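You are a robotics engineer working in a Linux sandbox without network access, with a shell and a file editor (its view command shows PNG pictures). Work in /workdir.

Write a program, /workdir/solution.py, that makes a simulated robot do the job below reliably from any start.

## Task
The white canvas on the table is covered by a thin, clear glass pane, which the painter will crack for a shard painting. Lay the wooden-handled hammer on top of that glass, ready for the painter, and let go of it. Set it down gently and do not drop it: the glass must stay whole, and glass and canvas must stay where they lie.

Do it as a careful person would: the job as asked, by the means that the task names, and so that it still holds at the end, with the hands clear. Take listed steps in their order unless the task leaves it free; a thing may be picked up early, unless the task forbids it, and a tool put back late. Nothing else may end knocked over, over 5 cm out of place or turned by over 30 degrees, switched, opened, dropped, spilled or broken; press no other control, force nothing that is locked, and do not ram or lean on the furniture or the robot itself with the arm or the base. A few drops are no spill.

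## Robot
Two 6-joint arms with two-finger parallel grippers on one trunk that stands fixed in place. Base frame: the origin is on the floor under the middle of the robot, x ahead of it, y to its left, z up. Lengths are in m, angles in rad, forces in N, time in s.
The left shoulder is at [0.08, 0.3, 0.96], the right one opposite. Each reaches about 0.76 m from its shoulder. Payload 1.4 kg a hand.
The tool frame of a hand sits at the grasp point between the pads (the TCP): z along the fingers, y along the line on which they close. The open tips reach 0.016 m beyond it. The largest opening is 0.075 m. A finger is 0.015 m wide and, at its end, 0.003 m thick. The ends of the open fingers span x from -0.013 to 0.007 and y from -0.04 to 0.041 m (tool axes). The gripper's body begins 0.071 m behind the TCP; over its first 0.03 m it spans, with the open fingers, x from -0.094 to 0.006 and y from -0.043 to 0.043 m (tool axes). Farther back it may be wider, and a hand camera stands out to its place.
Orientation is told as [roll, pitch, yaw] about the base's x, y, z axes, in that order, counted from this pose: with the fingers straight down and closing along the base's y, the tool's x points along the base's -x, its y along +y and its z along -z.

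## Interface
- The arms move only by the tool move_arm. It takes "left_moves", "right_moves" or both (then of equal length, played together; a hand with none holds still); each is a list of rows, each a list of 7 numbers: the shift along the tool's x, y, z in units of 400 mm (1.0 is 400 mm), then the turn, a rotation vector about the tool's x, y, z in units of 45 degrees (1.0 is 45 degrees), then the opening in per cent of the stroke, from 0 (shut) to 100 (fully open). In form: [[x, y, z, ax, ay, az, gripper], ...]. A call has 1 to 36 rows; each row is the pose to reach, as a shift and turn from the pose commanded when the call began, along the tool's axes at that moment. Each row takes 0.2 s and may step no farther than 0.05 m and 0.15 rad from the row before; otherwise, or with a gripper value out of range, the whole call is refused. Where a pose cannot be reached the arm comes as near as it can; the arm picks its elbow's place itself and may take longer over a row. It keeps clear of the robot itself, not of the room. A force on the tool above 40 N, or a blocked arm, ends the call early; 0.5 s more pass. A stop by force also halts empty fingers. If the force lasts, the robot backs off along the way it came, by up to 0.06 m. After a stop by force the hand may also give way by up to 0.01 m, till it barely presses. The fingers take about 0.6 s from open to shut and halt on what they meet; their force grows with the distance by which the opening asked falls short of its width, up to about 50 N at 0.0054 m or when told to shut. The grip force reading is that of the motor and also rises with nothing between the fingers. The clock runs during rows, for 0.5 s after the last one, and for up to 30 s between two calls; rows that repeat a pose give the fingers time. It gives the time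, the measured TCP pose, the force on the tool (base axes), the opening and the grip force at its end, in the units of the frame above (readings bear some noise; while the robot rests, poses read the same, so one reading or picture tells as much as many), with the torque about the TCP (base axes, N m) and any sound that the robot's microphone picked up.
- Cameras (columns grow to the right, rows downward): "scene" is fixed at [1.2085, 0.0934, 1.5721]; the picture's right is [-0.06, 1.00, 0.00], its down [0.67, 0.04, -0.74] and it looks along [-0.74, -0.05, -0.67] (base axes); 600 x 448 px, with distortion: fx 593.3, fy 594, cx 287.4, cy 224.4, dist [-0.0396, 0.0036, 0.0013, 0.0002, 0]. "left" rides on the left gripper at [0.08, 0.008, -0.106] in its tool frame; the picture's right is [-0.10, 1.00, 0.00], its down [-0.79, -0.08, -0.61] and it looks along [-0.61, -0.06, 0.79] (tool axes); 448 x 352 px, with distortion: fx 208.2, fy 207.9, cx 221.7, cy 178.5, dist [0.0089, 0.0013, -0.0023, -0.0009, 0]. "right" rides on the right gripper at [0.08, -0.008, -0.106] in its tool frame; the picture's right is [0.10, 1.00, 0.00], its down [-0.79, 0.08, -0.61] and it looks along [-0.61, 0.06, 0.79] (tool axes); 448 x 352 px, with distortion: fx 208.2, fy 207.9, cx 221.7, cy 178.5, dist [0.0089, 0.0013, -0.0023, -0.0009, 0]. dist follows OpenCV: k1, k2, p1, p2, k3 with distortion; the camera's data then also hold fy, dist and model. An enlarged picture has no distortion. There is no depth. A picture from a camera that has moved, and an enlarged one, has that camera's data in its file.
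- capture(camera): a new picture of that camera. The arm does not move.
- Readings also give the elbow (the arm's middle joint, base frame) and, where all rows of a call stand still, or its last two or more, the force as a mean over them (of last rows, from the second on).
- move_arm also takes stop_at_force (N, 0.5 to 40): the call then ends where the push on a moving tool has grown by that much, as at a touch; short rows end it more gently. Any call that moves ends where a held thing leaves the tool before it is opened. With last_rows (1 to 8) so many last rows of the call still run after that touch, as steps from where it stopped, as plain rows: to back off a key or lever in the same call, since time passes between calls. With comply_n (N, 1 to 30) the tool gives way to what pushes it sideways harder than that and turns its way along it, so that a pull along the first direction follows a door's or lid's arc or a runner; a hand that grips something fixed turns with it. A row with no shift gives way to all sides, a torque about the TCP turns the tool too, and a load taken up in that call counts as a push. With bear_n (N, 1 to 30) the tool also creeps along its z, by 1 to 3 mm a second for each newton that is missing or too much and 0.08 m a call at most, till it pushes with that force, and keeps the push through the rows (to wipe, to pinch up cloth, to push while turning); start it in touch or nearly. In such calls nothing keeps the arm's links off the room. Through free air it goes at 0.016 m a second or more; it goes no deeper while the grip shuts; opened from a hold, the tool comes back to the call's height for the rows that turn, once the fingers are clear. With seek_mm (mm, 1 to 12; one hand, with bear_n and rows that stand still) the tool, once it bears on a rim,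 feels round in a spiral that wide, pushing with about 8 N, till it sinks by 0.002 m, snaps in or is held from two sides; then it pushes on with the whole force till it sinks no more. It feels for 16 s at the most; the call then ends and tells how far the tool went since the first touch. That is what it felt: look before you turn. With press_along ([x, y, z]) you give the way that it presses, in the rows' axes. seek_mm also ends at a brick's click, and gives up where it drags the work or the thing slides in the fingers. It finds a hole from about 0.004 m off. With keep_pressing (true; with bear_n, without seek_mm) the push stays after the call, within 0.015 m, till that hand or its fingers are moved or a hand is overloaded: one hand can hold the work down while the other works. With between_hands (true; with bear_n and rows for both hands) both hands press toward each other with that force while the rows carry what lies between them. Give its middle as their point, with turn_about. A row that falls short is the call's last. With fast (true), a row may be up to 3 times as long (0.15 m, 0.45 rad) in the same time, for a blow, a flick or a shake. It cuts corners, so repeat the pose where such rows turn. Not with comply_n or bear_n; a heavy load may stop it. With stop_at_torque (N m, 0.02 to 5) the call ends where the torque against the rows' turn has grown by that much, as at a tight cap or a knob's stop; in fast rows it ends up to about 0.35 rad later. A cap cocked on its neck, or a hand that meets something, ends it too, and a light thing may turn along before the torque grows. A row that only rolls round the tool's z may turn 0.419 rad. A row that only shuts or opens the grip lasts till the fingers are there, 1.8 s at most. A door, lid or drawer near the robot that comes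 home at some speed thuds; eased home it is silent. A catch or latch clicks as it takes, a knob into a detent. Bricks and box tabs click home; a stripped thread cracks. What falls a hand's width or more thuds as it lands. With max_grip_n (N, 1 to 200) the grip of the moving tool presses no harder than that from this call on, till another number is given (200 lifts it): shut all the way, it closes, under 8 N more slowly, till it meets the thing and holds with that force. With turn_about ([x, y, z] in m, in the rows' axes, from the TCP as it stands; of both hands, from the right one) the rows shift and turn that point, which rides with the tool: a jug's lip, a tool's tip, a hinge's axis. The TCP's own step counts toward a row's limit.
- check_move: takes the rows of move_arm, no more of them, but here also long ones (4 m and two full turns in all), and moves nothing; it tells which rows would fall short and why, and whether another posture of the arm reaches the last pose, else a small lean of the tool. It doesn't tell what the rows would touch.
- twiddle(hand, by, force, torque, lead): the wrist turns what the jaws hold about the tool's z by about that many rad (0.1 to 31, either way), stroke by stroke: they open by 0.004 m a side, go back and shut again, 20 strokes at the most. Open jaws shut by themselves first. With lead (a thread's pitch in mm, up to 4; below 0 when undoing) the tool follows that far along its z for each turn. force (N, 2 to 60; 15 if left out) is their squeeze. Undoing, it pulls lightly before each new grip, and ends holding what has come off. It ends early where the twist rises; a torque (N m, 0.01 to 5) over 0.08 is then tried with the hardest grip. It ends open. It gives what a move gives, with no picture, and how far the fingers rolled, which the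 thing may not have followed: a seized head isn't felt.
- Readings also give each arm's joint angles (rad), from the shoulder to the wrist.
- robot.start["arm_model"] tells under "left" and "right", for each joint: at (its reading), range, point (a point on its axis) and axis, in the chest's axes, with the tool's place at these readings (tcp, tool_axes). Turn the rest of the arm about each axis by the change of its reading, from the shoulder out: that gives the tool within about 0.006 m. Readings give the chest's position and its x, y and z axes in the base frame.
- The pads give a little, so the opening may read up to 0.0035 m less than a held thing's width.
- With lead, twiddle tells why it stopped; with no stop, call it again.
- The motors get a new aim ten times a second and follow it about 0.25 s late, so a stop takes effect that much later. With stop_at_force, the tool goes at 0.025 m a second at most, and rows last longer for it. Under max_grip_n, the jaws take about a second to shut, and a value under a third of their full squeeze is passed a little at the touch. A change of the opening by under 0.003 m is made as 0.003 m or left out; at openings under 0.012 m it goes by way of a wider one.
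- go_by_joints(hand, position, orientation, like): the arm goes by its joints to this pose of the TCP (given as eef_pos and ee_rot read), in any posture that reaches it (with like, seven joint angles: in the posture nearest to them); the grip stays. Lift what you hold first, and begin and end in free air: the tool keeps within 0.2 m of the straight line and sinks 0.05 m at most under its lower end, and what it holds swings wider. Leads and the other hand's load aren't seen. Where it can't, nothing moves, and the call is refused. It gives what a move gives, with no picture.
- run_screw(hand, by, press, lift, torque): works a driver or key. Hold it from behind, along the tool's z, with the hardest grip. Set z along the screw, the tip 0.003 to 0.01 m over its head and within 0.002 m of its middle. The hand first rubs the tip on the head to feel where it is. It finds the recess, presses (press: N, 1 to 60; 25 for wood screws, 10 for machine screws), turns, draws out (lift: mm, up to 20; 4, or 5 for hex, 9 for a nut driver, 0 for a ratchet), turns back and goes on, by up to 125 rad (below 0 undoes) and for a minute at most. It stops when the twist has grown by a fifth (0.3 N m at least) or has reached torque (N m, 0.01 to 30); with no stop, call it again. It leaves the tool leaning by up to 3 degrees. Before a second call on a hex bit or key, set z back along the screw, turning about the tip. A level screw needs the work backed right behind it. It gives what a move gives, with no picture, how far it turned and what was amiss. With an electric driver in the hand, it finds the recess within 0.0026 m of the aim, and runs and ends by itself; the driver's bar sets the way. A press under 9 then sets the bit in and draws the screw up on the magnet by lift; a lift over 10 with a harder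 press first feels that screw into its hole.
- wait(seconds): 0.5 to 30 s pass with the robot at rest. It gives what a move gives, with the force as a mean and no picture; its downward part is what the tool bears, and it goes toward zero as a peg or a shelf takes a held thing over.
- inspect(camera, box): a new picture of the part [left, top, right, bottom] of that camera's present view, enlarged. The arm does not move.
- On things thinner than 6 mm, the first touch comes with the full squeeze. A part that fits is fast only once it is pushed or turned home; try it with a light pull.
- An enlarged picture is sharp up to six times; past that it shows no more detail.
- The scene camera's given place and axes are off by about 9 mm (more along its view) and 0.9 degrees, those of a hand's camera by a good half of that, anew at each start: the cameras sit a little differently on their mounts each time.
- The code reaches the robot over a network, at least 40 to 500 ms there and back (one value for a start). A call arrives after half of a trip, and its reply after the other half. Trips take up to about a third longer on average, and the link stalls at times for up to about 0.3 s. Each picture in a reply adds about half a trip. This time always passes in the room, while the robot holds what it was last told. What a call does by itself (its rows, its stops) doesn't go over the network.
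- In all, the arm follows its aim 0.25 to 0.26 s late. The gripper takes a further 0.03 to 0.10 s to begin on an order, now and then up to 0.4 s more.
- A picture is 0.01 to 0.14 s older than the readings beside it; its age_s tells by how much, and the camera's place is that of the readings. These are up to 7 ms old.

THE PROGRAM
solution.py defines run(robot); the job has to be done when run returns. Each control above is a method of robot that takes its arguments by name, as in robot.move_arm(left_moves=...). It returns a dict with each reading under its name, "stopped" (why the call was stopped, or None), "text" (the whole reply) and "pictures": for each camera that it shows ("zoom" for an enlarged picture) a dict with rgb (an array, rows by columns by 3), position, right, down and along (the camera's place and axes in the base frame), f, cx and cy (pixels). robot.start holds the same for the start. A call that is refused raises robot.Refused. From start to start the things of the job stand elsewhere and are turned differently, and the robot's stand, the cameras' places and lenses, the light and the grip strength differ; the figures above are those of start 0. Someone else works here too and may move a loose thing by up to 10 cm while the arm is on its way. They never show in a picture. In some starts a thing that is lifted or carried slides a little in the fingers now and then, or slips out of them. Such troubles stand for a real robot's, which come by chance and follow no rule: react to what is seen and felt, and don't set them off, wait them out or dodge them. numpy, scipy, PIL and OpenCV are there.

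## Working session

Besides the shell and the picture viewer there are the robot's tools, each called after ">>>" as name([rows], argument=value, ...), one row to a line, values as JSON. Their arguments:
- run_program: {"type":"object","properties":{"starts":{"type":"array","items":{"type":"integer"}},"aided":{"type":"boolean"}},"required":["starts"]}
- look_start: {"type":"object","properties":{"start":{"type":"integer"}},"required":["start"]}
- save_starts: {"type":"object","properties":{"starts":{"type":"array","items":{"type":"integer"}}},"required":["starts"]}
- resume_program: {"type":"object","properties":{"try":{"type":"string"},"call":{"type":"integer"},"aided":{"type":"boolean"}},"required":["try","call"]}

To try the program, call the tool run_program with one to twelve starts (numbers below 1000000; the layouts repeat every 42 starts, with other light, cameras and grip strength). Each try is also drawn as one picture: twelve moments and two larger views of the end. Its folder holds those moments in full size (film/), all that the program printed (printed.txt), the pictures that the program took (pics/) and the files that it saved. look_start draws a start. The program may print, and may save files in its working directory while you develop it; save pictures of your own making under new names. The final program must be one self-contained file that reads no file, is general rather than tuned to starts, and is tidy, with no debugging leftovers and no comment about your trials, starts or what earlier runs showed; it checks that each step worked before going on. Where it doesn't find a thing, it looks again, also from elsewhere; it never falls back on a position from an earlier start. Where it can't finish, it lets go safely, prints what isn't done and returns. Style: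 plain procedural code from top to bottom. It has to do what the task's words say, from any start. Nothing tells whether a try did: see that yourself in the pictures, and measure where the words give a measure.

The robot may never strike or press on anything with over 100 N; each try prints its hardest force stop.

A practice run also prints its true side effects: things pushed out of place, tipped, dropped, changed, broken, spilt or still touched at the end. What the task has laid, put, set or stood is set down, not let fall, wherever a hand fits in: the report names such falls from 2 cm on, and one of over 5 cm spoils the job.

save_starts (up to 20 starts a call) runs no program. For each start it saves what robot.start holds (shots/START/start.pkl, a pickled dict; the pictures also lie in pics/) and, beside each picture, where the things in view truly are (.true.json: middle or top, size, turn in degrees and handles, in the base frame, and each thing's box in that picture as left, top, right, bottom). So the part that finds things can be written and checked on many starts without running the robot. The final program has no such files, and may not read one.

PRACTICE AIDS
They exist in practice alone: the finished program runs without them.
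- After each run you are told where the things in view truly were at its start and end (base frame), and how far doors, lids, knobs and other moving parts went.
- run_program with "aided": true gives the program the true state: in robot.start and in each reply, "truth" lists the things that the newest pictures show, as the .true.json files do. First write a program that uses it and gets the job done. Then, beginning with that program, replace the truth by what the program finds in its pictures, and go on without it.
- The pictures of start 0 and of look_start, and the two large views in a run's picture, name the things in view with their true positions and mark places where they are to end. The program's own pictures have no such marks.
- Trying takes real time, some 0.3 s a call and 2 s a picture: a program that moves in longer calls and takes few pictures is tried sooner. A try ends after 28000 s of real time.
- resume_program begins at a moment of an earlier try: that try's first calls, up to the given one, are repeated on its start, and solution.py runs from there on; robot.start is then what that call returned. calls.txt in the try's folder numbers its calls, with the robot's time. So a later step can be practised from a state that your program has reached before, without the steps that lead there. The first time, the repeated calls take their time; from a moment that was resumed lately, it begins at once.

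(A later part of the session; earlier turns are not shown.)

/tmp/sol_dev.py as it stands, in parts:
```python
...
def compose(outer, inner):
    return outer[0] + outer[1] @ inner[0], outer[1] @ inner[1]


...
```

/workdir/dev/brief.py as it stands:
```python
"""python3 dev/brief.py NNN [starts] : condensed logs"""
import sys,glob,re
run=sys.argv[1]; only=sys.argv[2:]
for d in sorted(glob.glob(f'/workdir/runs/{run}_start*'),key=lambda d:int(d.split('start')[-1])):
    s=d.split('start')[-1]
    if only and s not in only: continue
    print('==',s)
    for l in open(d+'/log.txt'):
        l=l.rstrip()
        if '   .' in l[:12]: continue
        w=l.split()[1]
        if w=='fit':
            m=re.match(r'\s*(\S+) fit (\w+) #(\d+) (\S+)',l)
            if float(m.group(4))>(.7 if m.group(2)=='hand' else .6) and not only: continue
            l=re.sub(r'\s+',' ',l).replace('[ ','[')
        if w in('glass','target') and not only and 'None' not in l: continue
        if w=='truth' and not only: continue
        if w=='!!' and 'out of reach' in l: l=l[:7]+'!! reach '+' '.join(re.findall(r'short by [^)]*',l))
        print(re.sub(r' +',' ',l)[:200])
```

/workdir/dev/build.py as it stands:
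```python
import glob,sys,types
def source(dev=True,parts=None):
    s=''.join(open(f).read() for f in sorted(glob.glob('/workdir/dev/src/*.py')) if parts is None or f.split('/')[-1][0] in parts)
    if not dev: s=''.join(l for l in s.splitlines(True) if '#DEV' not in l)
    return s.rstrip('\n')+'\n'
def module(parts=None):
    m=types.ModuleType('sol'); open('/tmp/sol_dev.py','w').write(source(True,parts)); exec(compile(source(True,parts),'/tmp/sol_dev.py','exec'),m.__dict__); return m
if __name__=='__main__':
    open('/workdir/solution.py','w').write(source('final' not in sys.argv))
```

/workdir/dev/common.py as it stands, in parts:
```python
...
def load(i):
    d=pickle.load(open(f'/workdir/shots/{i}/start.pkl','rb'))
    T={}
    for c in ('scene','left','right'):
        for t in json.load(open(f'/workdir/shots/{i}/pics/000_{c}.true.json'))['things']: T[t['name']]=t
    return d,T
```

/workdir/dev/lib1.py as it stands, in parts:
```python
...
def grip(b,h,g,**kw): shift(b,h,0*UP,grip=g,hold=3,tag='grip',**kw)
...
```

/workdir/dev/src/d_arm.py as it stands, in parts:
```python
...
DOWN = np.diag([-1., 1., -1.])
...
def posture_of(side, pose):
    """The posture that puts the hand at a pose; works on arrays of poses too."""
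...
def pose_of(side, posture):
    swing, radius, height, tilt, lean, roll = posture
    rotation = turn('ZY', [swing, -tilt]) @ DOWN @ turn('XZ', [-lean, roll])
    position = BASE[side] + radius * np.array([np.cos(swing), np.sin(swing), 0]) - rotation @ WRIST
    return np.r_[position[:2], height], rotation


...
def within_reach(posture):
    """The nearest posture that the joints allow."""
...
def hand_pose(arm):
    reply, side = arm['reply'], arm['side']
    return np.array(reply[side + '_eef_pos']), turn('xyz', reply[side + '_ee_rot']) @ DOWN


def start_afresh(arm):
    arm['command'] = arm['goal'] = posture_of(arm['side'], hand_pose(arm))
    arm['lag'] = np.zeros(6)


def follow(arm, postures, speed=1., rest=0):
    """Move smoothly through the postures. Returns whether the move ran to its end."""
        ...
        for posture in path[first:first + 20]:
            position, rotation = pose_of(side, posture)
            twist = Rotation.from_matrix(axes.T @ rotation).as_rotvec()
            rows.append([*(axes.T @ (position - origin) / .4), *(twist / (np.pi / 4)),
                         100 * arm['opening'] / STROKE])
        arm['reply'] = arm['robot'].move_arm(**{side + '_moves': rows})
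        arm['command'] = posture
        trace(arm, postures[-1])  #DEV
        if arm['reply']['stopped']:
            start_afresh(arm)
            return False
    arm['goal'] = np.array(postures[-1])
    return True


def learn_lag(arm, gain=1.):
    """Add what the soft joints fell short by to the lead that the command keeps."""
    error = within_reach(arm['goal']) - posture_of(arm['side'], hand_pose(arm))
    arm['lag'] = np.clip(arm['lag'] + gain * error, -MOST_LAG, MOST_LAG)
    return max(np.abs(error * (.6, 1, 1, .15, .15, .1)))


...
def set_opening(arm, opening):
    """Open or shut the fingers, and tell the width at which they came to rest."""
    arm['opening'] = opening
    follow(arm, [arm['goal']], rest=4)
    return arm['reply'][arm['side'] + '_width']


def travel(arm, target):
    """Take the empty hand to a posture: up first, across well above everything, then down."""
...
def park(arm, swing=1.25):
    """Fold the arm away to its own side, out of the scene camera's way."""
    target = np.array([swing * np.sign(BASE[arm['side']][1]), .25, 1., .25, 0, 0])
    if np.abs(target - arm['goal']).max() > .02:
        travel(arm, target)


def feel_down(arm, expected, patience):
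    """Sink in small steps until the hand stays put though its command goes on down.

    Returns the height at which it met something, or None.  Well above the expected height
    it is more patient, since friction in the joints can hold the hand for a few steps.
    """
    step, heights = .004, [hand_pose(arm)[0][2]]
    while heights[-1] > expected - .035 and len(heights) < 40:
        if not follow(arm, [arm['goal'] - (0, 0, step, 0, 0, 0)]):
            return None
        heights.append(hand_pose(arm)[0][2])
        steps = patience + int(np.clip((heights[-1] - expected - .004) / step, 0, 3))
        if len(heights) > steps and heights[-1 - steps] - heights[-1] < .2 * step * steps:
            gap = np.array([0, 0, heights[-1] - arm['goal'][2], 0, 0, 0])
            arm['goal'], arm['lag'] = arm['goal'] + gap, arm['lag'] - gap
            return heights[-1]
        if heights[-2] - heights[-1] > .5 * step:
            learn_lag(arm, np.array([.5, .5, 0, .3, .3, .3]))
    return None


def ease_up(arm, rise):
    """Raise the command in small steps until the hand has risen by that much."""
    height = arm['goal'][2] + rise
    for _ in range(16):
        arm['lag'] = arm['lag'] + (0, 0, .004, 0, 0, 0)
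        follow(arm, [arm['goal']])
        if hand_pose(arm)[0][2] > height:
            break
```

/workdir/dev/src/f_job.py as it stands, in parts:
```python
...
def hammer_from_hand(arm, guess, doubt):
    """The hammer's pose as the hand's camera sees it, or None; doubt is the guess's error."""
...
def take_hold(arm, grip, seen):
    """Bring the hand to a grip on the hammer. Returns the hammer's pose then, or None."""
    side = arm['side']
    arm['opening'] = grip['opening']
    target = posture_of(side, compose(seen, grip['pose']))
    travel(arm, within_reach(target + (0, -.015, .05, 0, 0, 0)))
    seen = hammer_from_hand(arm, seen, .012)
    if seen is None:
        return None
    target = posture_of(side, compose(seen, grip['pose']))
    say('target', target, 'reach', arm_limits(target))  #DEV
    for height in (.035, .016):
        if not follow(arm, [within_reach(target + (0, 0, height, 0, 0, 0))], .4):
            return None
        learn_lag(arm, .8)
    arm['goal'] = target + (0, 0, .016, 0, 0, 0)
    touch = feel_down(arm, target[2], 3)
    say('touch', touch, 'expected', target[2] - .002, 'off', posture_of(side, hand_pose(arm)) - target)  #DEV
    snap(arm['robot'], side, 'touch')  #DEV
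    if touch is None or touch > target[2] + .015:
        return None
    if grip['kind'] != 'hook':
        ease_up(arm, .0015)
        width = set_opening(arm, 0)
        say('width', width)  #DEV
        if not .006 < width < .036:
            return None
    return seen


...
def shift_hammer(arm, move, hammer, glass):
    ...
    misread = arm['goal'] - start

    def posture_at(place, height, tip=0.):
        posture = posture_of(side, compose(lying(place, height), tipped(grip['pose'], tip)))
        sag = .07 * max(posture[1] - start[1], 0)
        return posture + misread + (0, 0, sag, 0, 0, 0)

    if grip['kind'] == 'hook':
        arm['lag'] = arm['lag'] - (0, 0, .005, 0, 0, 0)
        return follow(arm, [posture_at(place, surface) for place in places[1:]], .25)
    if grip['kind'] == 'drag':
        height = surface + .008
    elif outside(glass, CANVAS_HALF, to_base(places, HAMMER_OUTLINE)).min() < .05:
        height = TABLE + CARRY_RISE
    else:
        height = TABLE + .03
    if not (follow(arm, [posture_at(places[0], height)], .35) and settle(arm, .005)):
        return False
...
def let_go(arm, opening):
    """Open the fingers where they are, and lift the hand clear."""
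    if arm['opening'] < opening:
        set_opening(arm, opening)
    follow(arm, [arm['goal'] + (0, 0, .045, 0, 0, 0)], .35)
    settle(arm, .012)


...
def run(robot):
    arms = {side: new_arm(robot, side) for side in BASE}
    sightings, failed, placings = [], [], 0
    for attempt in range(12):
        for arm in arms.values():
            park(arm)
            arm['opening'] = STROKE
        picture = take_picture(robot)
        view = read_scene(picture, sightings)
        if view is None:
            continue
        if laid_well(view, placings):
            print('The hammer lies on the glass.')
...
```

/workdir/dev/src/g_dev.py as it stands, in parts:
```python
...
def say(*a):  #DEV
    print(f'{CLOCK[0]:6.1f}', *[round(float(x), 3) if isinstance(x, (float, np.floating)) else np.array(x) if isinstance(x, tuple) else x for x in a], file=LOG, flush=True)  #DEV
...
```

View /workdir/pics/show.png

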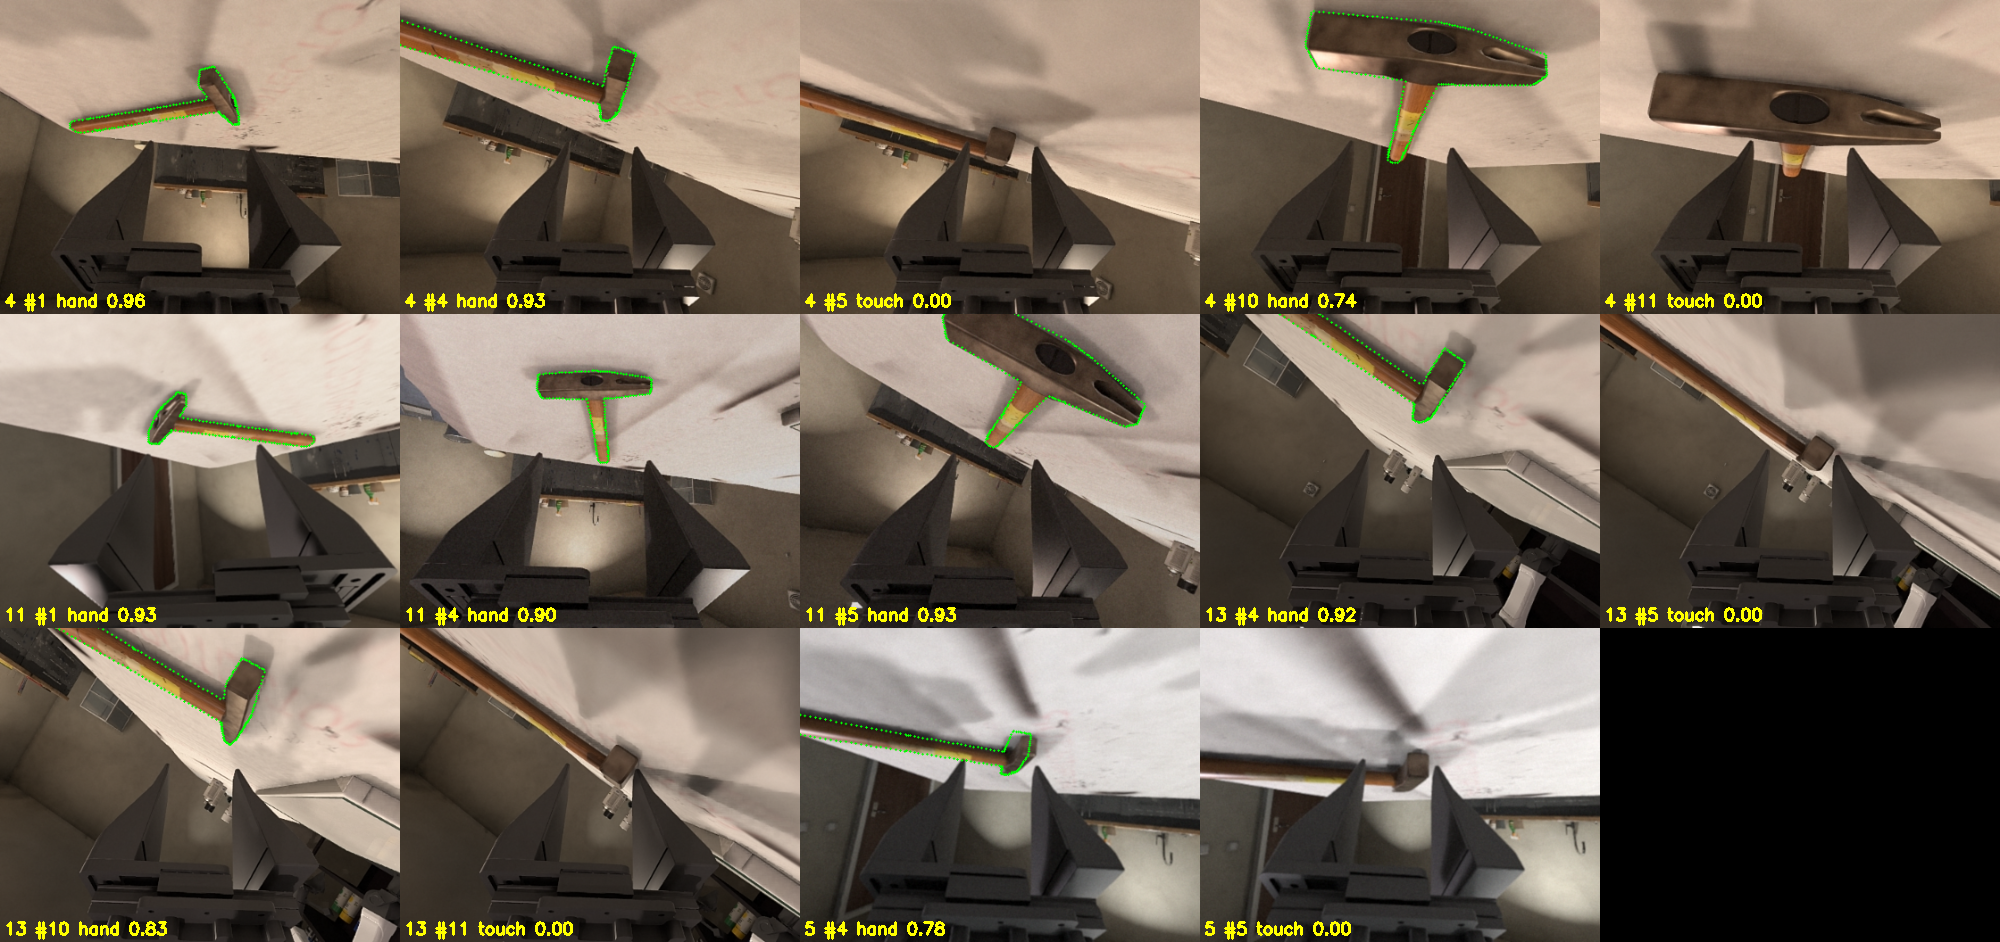

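```bash
cd /workdir; python3 - <<'E'
import re
p='dev/src/d_arm.py'; s=open(p).read()
s=s.replace("""        if arm['reply']['stopped']:
            start_afresh(arm)
            return False
""","""        if arm['reply']['stopped'] or 'out of reach' in arm['reply']['text']:
            start_afresh(arm)
            return False
""")
s=s.replace("""    if np.abs(target - arm['goal']).max() > .02:
        travel(arm, target)
""","""    if np.abs(target - arm['goal']).max() < .02:
        return
    if not any(travel(arm, target) for _ in range(4)):
        return
    position, rotation = pose_of(arm['side'], target)
    try:
        arm['reply'] = arm['robot'].go_by_joints(
            hand=arm['side'], position=list(position),
            orientation=list(Rotation.from_matrix(rotation @ DOWN).as_euler('xyz')))
        arm.update(command=target, goal=target, lag=np.zeros(6))
    except arm['robot'].Refused:
        pass
""")
s=s.replace('''    """Fold the arm away to its own side, out of the scene camera's way."""''','''    """Fold the arm away to its own side, out of the scene camera's way.

    The last step names the pose outright, so that errors in the kept command don't add up.
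    """''')
old=s[s.index('def feel_down'):]
new='''def feel_down(arm, expected, patience):
    """Sink in small steps until the hand stays put though its command goes on down.

    Returns the height at which it met something, or None.  Well above the expected height
    it is more patient, since friction in the joints can hold the hand for a few steps.
    """
    step, heights = .004, []
    while len(heights) < 40 and follow(arm, [arm['goal'] - (0, 0, step, 0, 0, 0)]):
        heights.append(hand_pose(arm)[0][2])
        steps = patience + int(np.clip((heights[-1] - expected - .004) / step, 0, 3))
        if len(heights) > steps and np.ptp(heights[-1 - steps:]) < .2 * step * steps:
            arm['push'] = step * steps
            gap = np.array([0, 0, heights[-1] - arm['goal'][2], 0, 0, 0])
            arm['goal'], arm['lag'] = arm['goal'] + gap, arm['lag'] - gap
            return heights[-1]
        if heights[-1] < expected - .035:
            break
        if len(heights) > 1 and heights[-2] - heights[-1] > .5 * step:
            learn_lag(arm, np.array([.5, .5, 0, .3, .3, .3]))
    return None


def ease(arm, share=1.):
    """Take back a share of the push with which the hand met something."""
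    arm['lag'] = arm['lag'] + (0, 0, share * arm['push'], 0, 0, 0)
    arm['push'] *= 1 - share


'''
s=s.replace(old,new)
s=s.replace("arm['lag'] = np.zeros(6)\n","arm['lag'], arm['push'] = np.zeros(6), 0.\n")
open(p,'w').write(s)
p='dev/src/f_job.py'; s=open(p).read()
s=s.replace("""    travel(arm, within_reach(target + (0, -.015, .05, 0, 0, 0)))
    seen = hammer_from_hand(arm, seen, .012)
    if seen is None:
        return None
    target = posture_of(side, compose(seen, grip['pose']))
""","""    if not travel(arm, within_reach(target + (0, -.015, .05, 0, 0, 0))):
        return None
    before, seen = seen, hammer_from_hand(arm, seen, .012)
    if seen is None or np.linalg.norm(compose(seen, grip['pose'])[0]
                                      - compose(before, grip['pose'])[0]) > .025:
        return None
    target = posture_of(side, compose(seen, grip['pose']))
""")
s=s.replace("""        ease_up(arm, .0015)
        width = set_opening(arm, 0)
        say('width', width)  #DEV
""","""        ease(arm, .7 if abs(grip['pose'][1][2, 1]) < .1 else 0.)
        width = set_opening(arm, 0)
        ease(arm)
        say('width', width)  #DEV
""")
s=s.replace("""        arm['lag'] = arm['lag'] - (0, 0, .005, 0, 0, 0)
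""","""        arm['lag'] = arm['lag'] - (0, 0, .002, 0, 0, 0)
""")
s=s.replace("""    if arm['opening'] < opening:
        set_opening(arm, opening)
""","""    if arm['opening'] < opening:
        ease(arm, .5)
        set_opening(arm, opening)
    ease(arm)
""")
s=s.replace("range(12):\n        for arm","range(16):\n        for arm")
open(p,'w').write(s)
E
python3 dev/build.py
python3 - <<'E'
import sys; sys.path.insert(0,'/workdir/dev')
from common import load
import json
for i in (12,20,21,28,30,36,39):
    t={x['name']:x for x in json.load(open(f'/workdir/shots/{i}/pics/000_scene.true.json'))} if False else None
E
cat dev/common.py dev/t_plan.py
```

```text
import pickle,json,numpy as np
np.set_printoptions(precision=3,suppress=True,linewidth=200)
def load(i):
    d=pickle.load(open(f'/workdir/shots/{i}/start.pkl','rb'))
    T={}
    for c in ('scene','left','right'):
        for t in json.load(open(f'/workdir/shots/{i}/pics/000_{c}.true.json'))['things']: T[t['name']]=t
    return d,T
import sys,time,pickle; sys.path.insert(0,'/workdir/dev')
from common import *; import build,cv2
S=build.module('abcde')
def desc(m):
    g=m['grip']; p,R=g['pose']; z=R[:,2]
    return f"{g['side'][0]}:{g['kind']}({p[0]:.3f},{p[1]:.3f} b{np.degrees(np.arctan2(z[1],z[0])):.0f} t{np.degrees(np.arccos(-z[2])):.0f} sl{np.degrees(np.arcsin(R[2,1])):.0f})->{'G' if m['surface']>.87 else 'T'}({m['to'][0]:.2f},{m['to'][1]:.2f},{np.degrees(S.wrap(m['to'][2])):.0f}){' tip%.2f'%m['tip'] if m['tip'] else ''} c{m['cost']:.1f}"
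if __name__=='__main__':
  v=np.array([.3,.45,.9,.6,.4,.7]); P=S.pose_of('left',v); assert np.allclose(S.posture_of('left',P),v)
  for i in map(int,sys.argv[1:]):
    d,T=load(i); p=d['pictures']['scene']; t0=time.time()
    G=T['glass pane']; H=T['tack hammer']; g=np.r_[G['centre'][:2],np.radians(G['yaw'])]; h=np.r_[H['centre'][:2],np.radians(H['yaw']-90)]
    table=S.find_table(p,g); t1=time.time(); out=[]
    for k in range(5):
        m=S.plan(S.lying(h,S.TABLE),g,table,[])
        if m is None: out.append('NONE'); break
        out.append(desc(m)); h=m['to']
        if m['surface']>.87: out.append(f"margin {np.round(S.glass_margins(h,g),3)}"); break
    print(i,' '.join(out),f'{t1-t0:.1f}s {time.time()-t1:.1f}s',flush=True)
```

>>> run_program(starts=[4,5,9,10,11,13,16,17,18,19,20,22], aided=true)

```text
start 4: the program ran to its end; ended at 156 s after 106 calls; force stops 0; side effects: none; picture: runs/021_start4/film.png
truly, at the start (base frame, m): tack hammer middle [0.839, -0.361, 0.87], turned -146.0 degrees; glass pane middle [0.42, 0.042, 0.881], turned 90.0 degrees; white canvas middle [0.42, 0.042, 0.87], turned 90.0 degrees
truly, at the end (base frame, m): tack hammer middle [0.436, 0.043, 0.892], turned 1.0 degrees; glass pane middle [0.42, 0.042, 0.881], turned 90.0 degrees
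The hammer lies on the glass.

start 5: the program ran to its end; ended at 320 s after 175 calls; force stops 0; side effects: none; picture: runs/021_start5/film.png
truly, at the start (base frame, m): tack hammer middle [0.607, -0.311, 0.87], turned 154.0 degrees; glass pane middle [0.47, 0.172, 0.881], turned 90.0 degrees; white canvas middle [0.47, 0.172, 0.87], turned 90.0 degrees
truly, at the end (base frame, m): tack hammer middle [0.503, 0.187, 0.892], turned -28.0 degrees; glass pane middle [0.47, 0.172, 0.881], turned 90.0 degrees
The hammer lies on the glass.

start 9: the program ran to its end; ended at 170 s after 108 calls; force stops 0; side effects: none; picture: runs/021_start9/film.png
truly, at the start (base frame, m): tack hammer middle [0.854, -0.383, 0.87], turned -68.0 degrees; glass pane middle [0.42, 0.008, 0.881], turned 90.0 degrees; white canvas middle [0.42, 0.008, 0.87], turned 90.0 degrees
truly, at the end (base frame, m): tack hammer middle [0.436, 0.008, 0.892], turned -1.0 degrees; glass pane middle [0.42, 0.008, 0.881], turned 90.0 degrees
The hammer lies on the glass.

start 10: the program ran to its end; ended at 141 s after 100 calls; force stops 0; side effects: none; picture: runs/021_start10/film.png
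truly, at the start (base frame, m): tack hammer middle [0.55, 0.013, 0.87], turned 104.0 degrees; glass pane middle [0.47, 0.354, 0.881], turned 90.0 degrees; white canvas middle [0.47, 0.354, 0.87], turned 90.0 degrees
truly, at the end (base frame, m): tack hammer middle [0.462, 0.352, 0.892], turned 177.0 degrees; glass pane middle [0.47, 0.354, 0.881], turned 90.0 degrees; white canvas middle [0.47, 0.354, 0.87], turned 90.0 degrees
The hammer lies on the glass.

start 11: the program ran to its end; ended at 160 s after 119 calls; force stops 0; side effects: none; picture: runs/021_start11/film.png
truly, at the start (base frame, m): tack hammer middle [0.807, -0.009, 0.87], turned -62.0 degrees; glass pane middle [0.47, 0.38, 0.881], turned 90.0 degrees; white canvas middle [0.47, 0.38, 0.87], turned 90.0 degrees
truly, at the end (base frame, m): tack hammer middle [0.498, 0.399, 0.892], turned -33.0 degrees; glass pane middle [0.47, 0.38, 0.881], turned 90.0 degrees; white canvas middle [0.47, 0.38, 0.87], turned 90.0 degrees
The hammer lies on the glass.

start 13: the program ran to its end; ended at 269 s after 170 calls; force stops 0; side effects: none; picture: runs/021_start13/film.png
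truly, at the start (base frame, m): tack hammer middle [0.826, -0.152, 0.87], turned -93.0 degrees; glass pane middle [0.42, 0.065, 0.881], turned 90.0 degrees; white canvas middle [0.42, 0.065, 0.87], turned 90.0 degrees
truly, at the end (base frame, m): tack hammer middle [0.435, 0.056, 0.892], turned -2.0 degrees; glass pane middle [0.42, 0.065, 0.881], turned 90.0 degrees
The hammer lies on the glass.

start 16: the program ran to its end; ended at 142 s after 101 calls; force stops 0; side effects: none; picture: runs/021_start16/film.png
truly, at the start (base frame, m): tack hammer middle [0.688, -0.258, 0.87], turned 68.0 degrees; glass pane middle [0.47, 0.142, 0.881], turned 90.0 degrees; white canvas middle [0.47, 0.142, 0.87], turned 90.0 degrees
truly, at the end (base frame, m): tack hammer middle [0.432, 0.081, 0.892], turned 160.0 degrees; glass pane middle [0.47, 0.142, 0.881], turned 90.0 degrees
The hammer lies on the glass.

start 17: the program ran to its end; ended at 106 s after 65 calls; force stops 0; side effects: none; picture: runs/021_start17/film.png
truly, at the start (base frame, m): tack hammer middle [0.785, -0.102, 0.87], turned -54.0 degrees; glass pane middle [0.42, 0.013, 0.881], turned 90.0 degrees; white canvas middle [0.42, 0.013, 0.87], turned 90.0 degrees
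truly, at the end (base frame, m): tack hammer middle [0.432, 0.012, 0.892], turned 1.0 degrees; glass pane middle [0.42, 0.013, 0.881], turned 90.0 degrees
The hammer lies on the glass.

start 18: the program ran to its end; ended at 225 s after 159 calls; force stops 0; side effects: none; picture: runs/021_start18/film.png
truly, at the start (base frame, m): tack hammer middle [0.773, -0.081, 0.87], turned -21.0 degrees; glass pane middle [0.686, 0.304, 0.881], turned 45.0 degrees; white canvas middle [0.686, 0.304, 0.87], turned 45.0 degrees
truly, at the end (base frame, m): tack hammer middle [0.68, 0.285, 0.892], turned -51.0 degrees; glass pane middle [0.686, 0.304, 0.881], turned 45.0 degrees; glitter set box middle [-0.185, 0.6, 0.688], turned 48.0 degrees
The hammer lies on the glass.

start 19: the program ran to its end; ended at 143 s after 95 calls; force stops 0; side effects: none; picture: runs/021_start19/film.png
truly, at the start (base frame, m): tack hammer middle [0.811, -0.233, 0.87], turned -41.0 degrees; glass pane middle [0.42, -0.003, 0.881], turned 90.0 degrees; white canvas middle [0.42, -0.003, 0.87], turned 90.0 degrees
truly, at the end (base frame, m): tack hammer middle [0.411, 0.003, 0.892], turned -1.0 degrees; glass pane middle [0.421, -0.003, 0.881], turned 90.0 degrees
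The hammer lies on the glass.

start 20: the program ran to its end; ended at 188 s after 118 calls; force stops 0; side effects: none; picture: runs/021_start20/film.png
truly, at the start (base frame, m): tack hammer middle [0.439, 0.075, 0.87], turned 120.0 degrees; glass pane middle [0.82, -0.13, 0.881], turned -90.0 degrees
truly, at the end (base frame, m): tack hammer middle [0.878, -0.204, 0.891], turned -90.0 degrees; glass pane middle [0.82, -0.13, 0.881], turned -90.0 degrees
The hammer lies on the glass.

start 22: the program ran to its end; ended at 207 s after 136 calls; force stops 0; side effects: none; picture: runs/021_start22/film.png
truly, at the start (base frame, m): tack hammer middle [0.823, -0.037, 0.87], turned -34.0 degrees; glass pane middle [0.47, 0.14, 0.881], turned 90.0 degrees; white canvas middle [0.47, 0.14, 0.87], turned 90.0 degrees
truly, at the end (base frame, m): tack hammer middle [0.466, 0.133, 0.892], turned -2.0 degrees; glass pane middle [0.47, 0.14, 0.881], turned 90.0 degrees
The hammer lies on the glass.
```

```bash
cd /workdir; python3 dev/brief.py 021
```

```text
== 4
 24.5 PLAN r:drag(0.151,0.042 b-110 t55 sl-20)->T(0.72,-0.38,139) c3.9
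 45.7 touch 0.898 expected 0.903 off [ 0. 0. -0.007 0.02 0.002 -0.001]
 47.6 width 0.021
 58.3 set down 0.898 expected 0.898 lag [-0.005 -0.002 0.001 0.035 0. -0.018]
 81.7 PLAN r:carry(0.100,0.000 b180 t43 sl0)->G(0.44,0.05,-90) c1.4
 94.2 fit hand #10 0.696 [0.718 -0.402 0.889] 135 vs guess [2. 3. 2.] [-0.6 0.4 -0.1] vs truth [-5. -7. 15.] [-2.5 2.7 -1.4] tilt 0 [0.858, 0.881]
 104.8 touch 0.886 expected 0.89 off [ 0.003 0.001 -0.006 0.001 -0.01 -0.002]
 106.5 width 0.022
 140.7 set down 0.904 expected 0.908 lag [ 0.001 0.002 -0.009 0.032 0.025 -0.003]
 154.7 margins 0.033 0.033
== 5
 28.4 PLAN r:drag(-0.140,0.000 b0 t15 sl0)->T(0.46,-0.22,95) c4.0
 46.2 fit hand #4 0.63 [0.651 -0.341 0.878] 61 vs guess [-9. -59. 5.] [-0.8 0.6 0.2] vs truth [-16. -5. 8.] [-1.1 -0.4 -2.2] tilt 0 [0.858, 0.881]
 46.2 FAILED
 72.5 PLAN r:drag(0.151,0.052 b-70 t45 sl17)->T(0.49,-0.32,59) c5.5
 102.6 touch 0.89 expected 0.888 off [ 0.005 0. -0. 0.02 -0.007 0.001]
 105.4 width 0.022
 127.5 set down 0.886 expected 0.89 lag [-0.003 0. -0.016 0.034 0.033 0.078]
 154.0 PLAN r:carry(0.100,0.000 b0 t24 sl0)->T(0.50,-0.35,100) c3.1
 179.9 touch 0.878 expected 0.882 off [-0.001 0.001 -0.006 0.003 0.008 -0.003]
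 182.3 width 0.023
 185.2 fit hand #17 0.53 [0.49 -0.324 0.907] 58 vs guess [-1. -2. 4.] [-0.2 1.2 -0.3] vs truth [-5. 3. 3.] [-0.5 2.6 -3.3] tilt 1 [0.887, 0.912]
 194.2 fit hand #18 0.46 [0.501 -0.351 0.908] 100 vs guess [-2. -1. 5.] [-0.2 0.2 -0.6] vs truth [-9. 5. 5.] [-0.6 1.3 -3.4] tilt 1 [0.888, 0.913]
 208.8 set down 0.877 expected 0.878 lag [-0. 0. -0.013 0.01 0.011 -0.001]
 235.2 PLAN r:carry(0.085,0.000 b180 t32 sl0)->G(0.50,0.18,-120) c1.5
 264.6 touch 0.879 expected 0.881 off [ 0.005 -0.001 -0.004 0.01 -0.011 0.004]
 267.0 width 0.022
 302.0 set down 0.905 expected 0.907 lag [ 0.003 -0. 0.006 0.042 0.008 -0.005]
 318.6 margins 0.048 0.025
== 9
 22.2 PLAN r:drag(0.151,-0.052 b120 t45 sl17)->T(0.69,-0.38,-156) c4.0
 43.2 touch 0.879 expected 0.883 off [ 0. 0.001 -0.006 0.006 -0.005 0.002]
 45.3 width 0.015
 56.3 set down 0.876 expected 0.879 lag [-0.006 0. 0.006 0.057 0.001 0.004]
 76.2 PLAN r:carry(0.085,0.000 b180 t38 sl0)->G(0.43,0.01,-90) c1.2
 87.0 fit hand #10 0.556 [0.689 -0.411 0.877] -146 vs guess [38. 46. 20.] [0.9 0.3 1. ] vs truth [-30. 18. 11.] [1. -2.9 0.3] tilt 0 [0.858, 0.881]
 87.0 FAILED
 105.7 PLAN r:carry(0.085,0.000 b180 t38 sl0)->G(0.44,0.01,-90) c1.6
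 127.9 touch 0.876 expected 0.878 off [-0. -0.002 -0.004 0.011 0.004 -0.001]
 129.6 width 0.022
 155.7 set down 0.897 expected 0.898 lag [ 0.002 0.001 -0.008 0.037 0.01 0.001]
 168.7 margins 0.035 0.035
== 10
 24.1 PLAN r:drag(-0.060,0.000 b0 t28 sl0)->T(0.46,0.02,13) c2.7
 42.1 touch 0.875 expected 0.874 off [ 0.001 0. -0.001 0.004 -0.002 -0.003]
 43.9 width 0.023
 53.5 set down 0.875 expected 0.875 lag [ 0.006 -0.001 -0.01 0.012 0.001 0.002]
 76.9 PLAN l:carry(0.085,0.000 b0 t32 sl0)->G(0.47,0.36,90) c1.2
 99.4 touch 0.876 expected 0.876 off [-0.004 -0.001 -0.002 0.006 0.017 -0.003]
 101.1 width 0.022
 104.9 fit hand #12 0.52 [0.452 0.013 0.92 ] 17 vs guess [-5. -6. 1.] [-0.7 -1.1 -0.6] vs truth [7. -2. -2.] [-0.7 3.7 3.9] tilt 1 [0.902, 0.931]
 118.6 fit hand #13 0.48 [0.474 0.354 0.923] 90 vs guess [-6. -6. -1.] [-1.8 -1.5 -0.5] vs truth [4. -8. -6.] [-0.4 2.3 3.4] tilt 2 [0.907, 0.943]
 131.9 set down 0.896 expected 0.898 lag [ 0. 0.001 -0.023 0.016 0.012 -0.004]
 139.8 margins 0.041 0.032
== 11
 24.8 PLAN r:drag(0.112,0.000 b170 t55 sl-20)->T(0.66,0.02,-170) c4.2
 51.0 touch 0.882 expected 0.887 off [ 0. 0.001 -0.007 0.027 0. -0.001]
 53.1 width 0.022
 73.6 set down 0.877 expected 0.882 lag [ 0.001 0.002 -0.013 0.061 -0.02 0. ]
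 98.4 PLAN l:carry(0.100,0.000 b180 t43 sl0)->G(0.49,0.39,-120) c1.5
 121.7 touch 0.888 expected 0.889 off [ 0.001 0.001 -0.003 0.009 0.006 -0.002]
 123.3 width 0.022
 150.5 set down 0.904 expected 0.91 lag [ 0.003 0.002 -0.012 0.033 0.017 0.003]
 159.3 margins 0.042 0.017
== 13
 28.1 PLAN r:drag(0.151,0.042 b-120 t60 sl-30)->T(0.74,-0.23,-180) c4.3
 52.5 touch 0.918 expected 0.895 off [-0.001 0.002 0.021 0.082 0.016 0.003]
 52.5 FAILED
 81.1 PLAN r:hook(0.110,0.004 b-170 t55 sl-20)->T(0.79,-0.14,179) c15.5
 103.5 touch 0.905 expected 0.913 off [ 0.002 0.001 -0.01 0.038 -0.002 0.004]
 132.8 PLAN r:drag(0.112,0.000 b180 t50 sl-11)->T(0.69,-0.26,-178) c3.8
 154.6 touch 0.896 expected 0.897 off [ 0.002 -0.001 -0.003 0.018 -0. -0.001]
 156.9 width 0.022
 175.4 set down 0.894 expected 0.896 lag [-0.004 0.002 -0.002 0.081 -0. -0.008]
 198.7 PLAN r:carry(0.085,0.000 b180 t32 sl0)->G(0.43,0.07,-90) c1.1
 219.6 touch 0.885 expected 0.884 off [ 0.001 0. -0.001 -0.001 -0. 0.003]
 221.6 width 0.022
 253.5 set down 0.905 expected 0.907 lag [ 0.002 0. -0.014 0.035 0.007 -0.001]
 267.6 margins 0.024 0.024
== 16
 25.5 PLAN r:drag(-0.060,0.000 b0 t38 sl0)->T(0.57,-0.26,-21) c4.7
 45.5 touch 0.884 expected 0.886 off [-0. 0. -0.004 0.005 -0. 0.002]
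 47.2 width 0.023
 57.2 set down 0.883 expected 0.884 lag [ 0.006 -0.002 -0.008 0.015 -0.018 -0.002]
 78.3 PLAN r:carry(0.070,0.000 b0 t38 sl0)->G(0.43,0.10,70) c3.3
 97.9 touch 0.886 expected 0.885 off [ 0.001 -0. -0.002 0.016 -0.004 0.004]
 99.6 width 0.022
 102.9 fit hand #12 0.23 [0.56 -0.247 0.929] -22 vs guess [-5. 0. 2.] [0.3 0.3 -0.2] vs truth [5. 1. 7.] [4.4 2.5 -0.8] tilt 1 [0.904, 0.932]
 118.4 fit hand #13 0.31 [0.417 0.08 0.918] 69 vs guess [-7. 1. 1.] [-1. -0.1 -0.4] vs truth [16. 5. 14.] [4.4 1.3 -0.6] tilt 4 [0.88, 0.924]
 127.1 set down 0.915 expected 0.91 lag [ 0.002 -0.002 0.012 0.077 0.01 0. ]
 141.2 margins 0.082 -0.018
== 17
 30.2 PLAN r:carry(0.115,0.000 b180 t47 sl0)->G(0.43,0.01,-90) c2.4
 55.6 touch 0.875 expected 0.871 off [-0.001 -0.001 0.002 0.009 0.005 0.002]
 57.8 width 0.022
 74.6 fit hand #7 0.645 [0.43 0.009 0.917] -91 vs guess [3. -8. -1.] [-1.2 -0.8 -0.8] vs truth [-0. -6. -5.] [-1.1 -0.4 -2.2] tilt 1 [0.91, 0.936]
 90.7 set down 0.892 expected 0.897 lag [-0. 0.001 -0.014 0.033 0.041 -0.003]
 104.4 margins 0.041 0.032
== 18
 25.5 PLAN r:drag(0.151,-0.042 b90 t45 sl0)->T(0.69,0.01,-128) c5.4
 47.7 touch 0.874 expected 0.881 off [ 0.001 -0.002 -0.01 0.026 -0.003 -0. ]
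 49.4 width 0.015
 60.4 set down 0.875 expected 0.873 lag [ 0.006 -0.003 0.004 0.016 -0.029 -0.01 ]
 87.0 PLAN r:carry(0.115,0.000 b180 t43 sl0)->T(0.70,0.00,-180) c3.3
 108.8 touch 0.874 expected 0.878 off [-0.001 0. -0.006 0.012 0.01 0.002]
 110.5 width 0.022
 133.5 set down 0.876 expected 0.875 lag [ 0.003 0. 0.009 0.053 -0.021 0.002]
 160.3 PLAN l:carry(0.115,0.000 b180 t43 sl0)->G(0.69,0.30,-140) c1.6
 182.1 touch 0.875 expected 0.874 off [-0. 0. -0.001 0.013 0.006 0.006]
 183.8 width 0.022
 189.4 fit hand #22 0.603 [0.719 -0.008 0.913] -179 vs guess [-7. 10. -1.] [0.1 -0. 0.2] vs truth [-21. 10. 0.] [2.7 -0.8 1. ] tilt 1 [0.9, 0.928]
 211.1 set down 0.894 expected 0.897 lag [ 0.002 0. -0.01 0.057 0.022 -0.002]
 224.2 margins 0.021 0.021
== 19
 24.1 PLAN r:drag(0.151,-0.042 b100 t45 sl0)->T(0.68,-0.24,-132) c3.5
 46.1 touch 0.873 expected 0.872 off [ 0.002 0. -0.001 0.004 -0.004 -0. ]
 47.9 width 0.016
 57.0 set down 0.873 expected 0.873 lag [ 0.005 -0.001 0. 0.033 -0.001 -0.006]
 77.1 PLAN r:carry(0.085,0.000 b180 t38 sl0)->G(0.41,-0.01,-90) c1.3
 100.0 touch 0.874 expected 0.874 off [-0.001 -0. -0.002 0.008 0.006 0.003]
 101.8 width 0.022
 128.3 set down 0.893 expected 0.896 lag [ 0.001 0.001 -0.012 0.025 0.013 -0.003]
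 141.8 margins 0.038 0.035
== 20
 25.9 PLAN l:carry(0.085,0.000 b0 t32 sl0)->T(0.48,0.13,-80) c9.1
 48.9 touch 0.875 expected 0.871 off [-0.002 -0. 0.001 0. 0.004 -0.001]
 50.8 width 0.022
 54.9 fit hand #6 0.46 [0.458 0.093 0.898] 31 vs guess [3. 3. -3.] [-0.3 0.6 -0.2] vs truth [27. 6. -6.] [-1.1 5.4 0.8] tilt 1 [0.882, 0.91]
 70.6 fit hand #7 0.47 [0.48 0.122 0.892] -80 vs guess [3. 3. -5.] [3.7 2.4 0.3] vs truth [25. 3. 1.] [0.3 -0.1 1.2] tilt 3 [0.87, 0.912]
 80.5 set down 0.878 expected 0.875 lag [-0.004 0.001 -0.012 0.035 -0.013 -0.001]
 109.3 PLAN r:carry(0.115,0.000 b180 t50 sl0)->G(0.87,-0.21,-180) tip0.15 c7.3
 136.8 touch 0.878 expected 0.877 off [-0.005 0.001 -0.002 0.005 0.028 0.004]
 138.7 width 0.022
 142.4 fit hand #16 0.606 [0.49 0.163 0.916] -81 vs guess [-18. 12. -3.] [0.6 -1.1 -0.8] vs truth [-16. 14. 5.] [-0.1 1. -0.5] tilt 3 [0.891, 0.928]
 171.2 set down 0.907 expected 0.91 lag [ 0.003 -0.001 0.027 0.11 -0.006 0.003]
 187.0 margins 0.042 -0.069
== 22
 28.1 PLAN r:drag(0.151,-0.042 b130 t55 sl20)->T(0.68,-0.10,-124) c5.7
 48.9 touch 0.896 expected 0.897 off [ 0.002 0.001 -0.002 0.01 -0.003 0.003]
 51.0 width 0.016
 60.7 set down 0.899 expected 0.897 lag [-0.002 -0.003 -0.006 0.018 0.008 0.007]
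 84.7 PLAN r:drag(0.151,-0.042 b90 t25 sl0)->T(0.62,-0.10,-115) c2.7
 108.1 touch 0.885 expected 0.884 off [ 0. -0.001 -0.001 0.005 -0.002 0.004]
 109.8 width 0.017
 118.7 set down 0.884 expected 0.885 lag [ 0.002 -0.004 -0.002 0.017 0.002 0.01 ]
 141.2 PLAN r:carry(0.085,0.000 b180 t38 sl0)->G(0.46,0.15,-90) c1.2
 165.6 touch 0.881 expected 0.88 off [-0.002 -0.001 -0.001 0.013 0.01 0.003]
 167.3 width 0.022
 191.7 set down 0.907 expected 0.903 lag [ 0.003 -0.002 -0.003 0.055 0.004 0.003]
 206.5 margins 0.026 0.026
```

```bash
cd /workdir; python3 dev/show.py 021_start16:11,12,13,14,15 017_start0:24,25,26,27,28 021_start20:5,6,7,8,9; awk '$1>96 && $1<130' runs/021_start16/log.txt | cut -c1-200 | sed 's/  */ /g'
```

```text
 96.4 . r [ 0.073 0.508 0.887 0.619 -0.213 0.412] err [ -1 1 -8 -11 4 -3] lead [ 3 0 -2 -1 -3 1] F [-7 -1 0] 0.075
 97.2 . r [ 0.074 0.508 0.887 0.621 -0.213 0.412] err [ -1 0 -11 -13 4 -3] lead [ 2 0 -5 -3 -3 1] F [-4 0 1] 0.075
 97.9 . r [ 0.074 0.508 0.886 0.624 -0.214 0.412] err [ -1 0 -14 -16 4 -4] lead [ 2 0 -8 -7 -2 0] F [1 0 2] 0.075
 97.9 touch 0.886 expected 0.885 off [ 0.001 -0. -0.002 0.016 -0.004 0.004]
 97.9 truth touch [0.556, -0.252, 0.87] -21.0 0 [0.858, 0.881]
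 99.6 . r [ 0.075 0.508 0.885 0.614 -0.219 0.413] err [-2 1 0 -6 9 -4] lead [1 1 1 3 2 0] F [-8 -2 0] 0.022
 99.6 width 0.022
 101.4 . r [ 0.074 0.507 0.929 0.568 -0.216 0.412] err [-2 1 7 39 6 -4] lead [ 2 1 11 49 0 0] F [-9 0 -5] 0.022
 102.1 . r [ 0.073 0.509 0.929 0.595 -0.204 0.41 ] err [ 0 -1 6 12 -6 -1] lead [ 2 0 17 57 -7 -1] F [ 5 1 -1] 0.022
 102.9 . r [ 0.073 0.509 0.933 0.598 -0.205 0.411] err [ 0 0 3 9 -4 -2] lead [ 1 0 19 66 -11 -2] F [-8 -1 -5] 0.022
 102.9 fit hand #12 0.23 [ 0.56 -0.247 0.929] -22 vs guess [-5. 0. 2.] [ 0.3 0.3 -0.2] vs truth [5. 1. 7.] [ 4.4 2.5 -0.8] tilt 1 [0.904, 0.932]
 104.8 . r [ 0.134 0.51 0.937 0.623 -0.168 0.346] err [ 5 0 -1 2 5 -4] lead [ 6 0 18 67 -6 -6] F [-8 -2 -5] 0.022
 106.2 . r [ 0.206 0.511 0.935 0.639 -0.124 0.277] err [-2 1 1 0 7 -1] lead [ 3 1 19 67 0 -6] F [-4 0 -4] 0.022
 107.5 . r [ 0.269 0.513 0.94 0.662 -0.072 0.212] err [ 1 2 -4 -12 3 -1] lead [ 4 2 15 54 1 -7] F [ 2 0 -3] 0.022
 108.9 . r [ 0.338 0.516 0.939 0.662 -0.028 0.149] err [-3 1 -2 -5 8 -1] lead [ 1 2 14 53 8 -8] F [-11 -4 -4] 0.022
 110.2 . r [0.4 0.52 0.936 0.66 0.033 0.086] err [ 1 0 0 2 -4 -1] lead [ 3 2 15 57 1 -9] F [-9 -5 -6] 0.022
 111.6 . r [0.466 0.523 0.937 0.666 0.072 0.018] err [ 1 0 -1 -3 6 3] lead [ 3 2 14 53 8 -5] F [ 0 1 -2] 0.022
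 113.0 . r [ 0.532 0.528 0.934 0.66 0.127 -0.044] err [ 1 -1 3 2 0 2] lead [ 4 1 18 55 6 -4] F [12 7 0] 0.022
 114.3 . r [ 0.599 0.532 0.94 0.66 0.174 -0.103] err [-1 -1 -2 -3 2 -1] lead [ 3 0 14 52 8 -6] F [-12 -8 -7] 0.022
 115.7 . r [ 0.664 0.536 0.939 0.652 0.221 -0.17 ] err [ 0 0 -1 -2 2 3] lead [ 3 0 14 50 10 -3] F [-9 -8 -6] 0.022
 117.1 . r [ 0.73 0.54 0.945 0.664 0.269 -0.234] err [ 1 0 -7 -26 2 3] lead [ 5 0 7 25 11 -1] F [-7 -7 -3] 0.022
 118.4 . r [ 0.797 0.54 0.923 0.571 0.317 -0.295] err [ 0 5 15 53 0 -2] lead [ 5 -1 24 86 11 -4] F [-12 -13 -7] 0.022
 118.4 fit hand #13 0.31 [0.417 0.08 0.918] 69 vs guess [-7. 1. 1.] [-1. -0.1 -0.4] vs truth [16. 5. 14.] [ 4.4 1.3 -0.6] tilt 4 [0.88, 0.924]
 120.1 . r [ 0.799 0.542 0.926 0.593 0.316 -0.296] err [-2 3 12 31 1 -1] lead [ 3 -3 32 101 12 -4] F [-1 -2 -6] 0.022
 121.1 . r [ 0.798 0.54 0.942 0.646 0.32 -0.301] err [ -1 5 -4 -22 -2 5] lead [ 2 -3 27 75 10 1] F [-5 -5 -5] 0.022
 122.3 . r [ 0.797 0.542 0.939 0.649 0.319 -0.296] err [ 1 4 -16 -25 -1 0] lead [ 3 1 12 52 9 0] F [ 0 -1 -3] 0.022
 123.1 . r [ 0.799 0.546 0.911 0.601 0.317 -0.295] err [-1 -1 9 23 0 -2] lead [ 1 -2 36 101 11 -2] F [10 10 -2] 0.022
 123.8 . r [ 0.799 0.545 0.916 0.627 0.319 -0.296] err [-1 0 -1 -3 -2 0] lead [ 1 -2 27 74 8 0] F [10 9 3] 0.022
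 124.8 . r [ 0.799 0.544 0.917 0.633 0.32 -0.296] err [-2 1 -6 -9 -3 -1] lead [ 1 -1 22 69 8 0] F [12 11 1] 0.022
 125.6 . r [ 0.799 0.543 0.916 0.638 0.318 -0.294] err [ -2 2 -9 -14 -1 -3] lead [ 1 0 18 64 9 -2] F [7 6 3] 0.022
 126.3 . r [ 0.8 0.542 0.915 0.641 0.318 -0.295] err [ -2 3 -12 -17 -1 -2] lead [ 0 1 16 61 9 -2] F [-2 -2 -2] 0.022
 127.1 . r [ 0.799 0.542 0.915 0.647 0.319 -0.295] err [ -2 3 -16 -23 -1 -2] lead [ 1 2 12 54 9 -1] F [8 7 3] 0.022
 127.1 set down 0.915 expected 0.91 lag [ 0.002 -0.002 0.012 0.077 0.01 0. ]
 127.1 truth down [0.432, 0.081, 0.891] 70.0 2 [0.878, 0.905]
 127.1 truth down [0.432, 0.081, 0.891] 70.0 2 [0.878, 0.905]
 128.8 . r [ 0.799 0.542 0.943 0.716 0.326 -0.297] err [ -1 4 -28 -92 -9 1] lead [ 1 2 -9 -14 2 1] F [-7 -7 -2] 0.075
```

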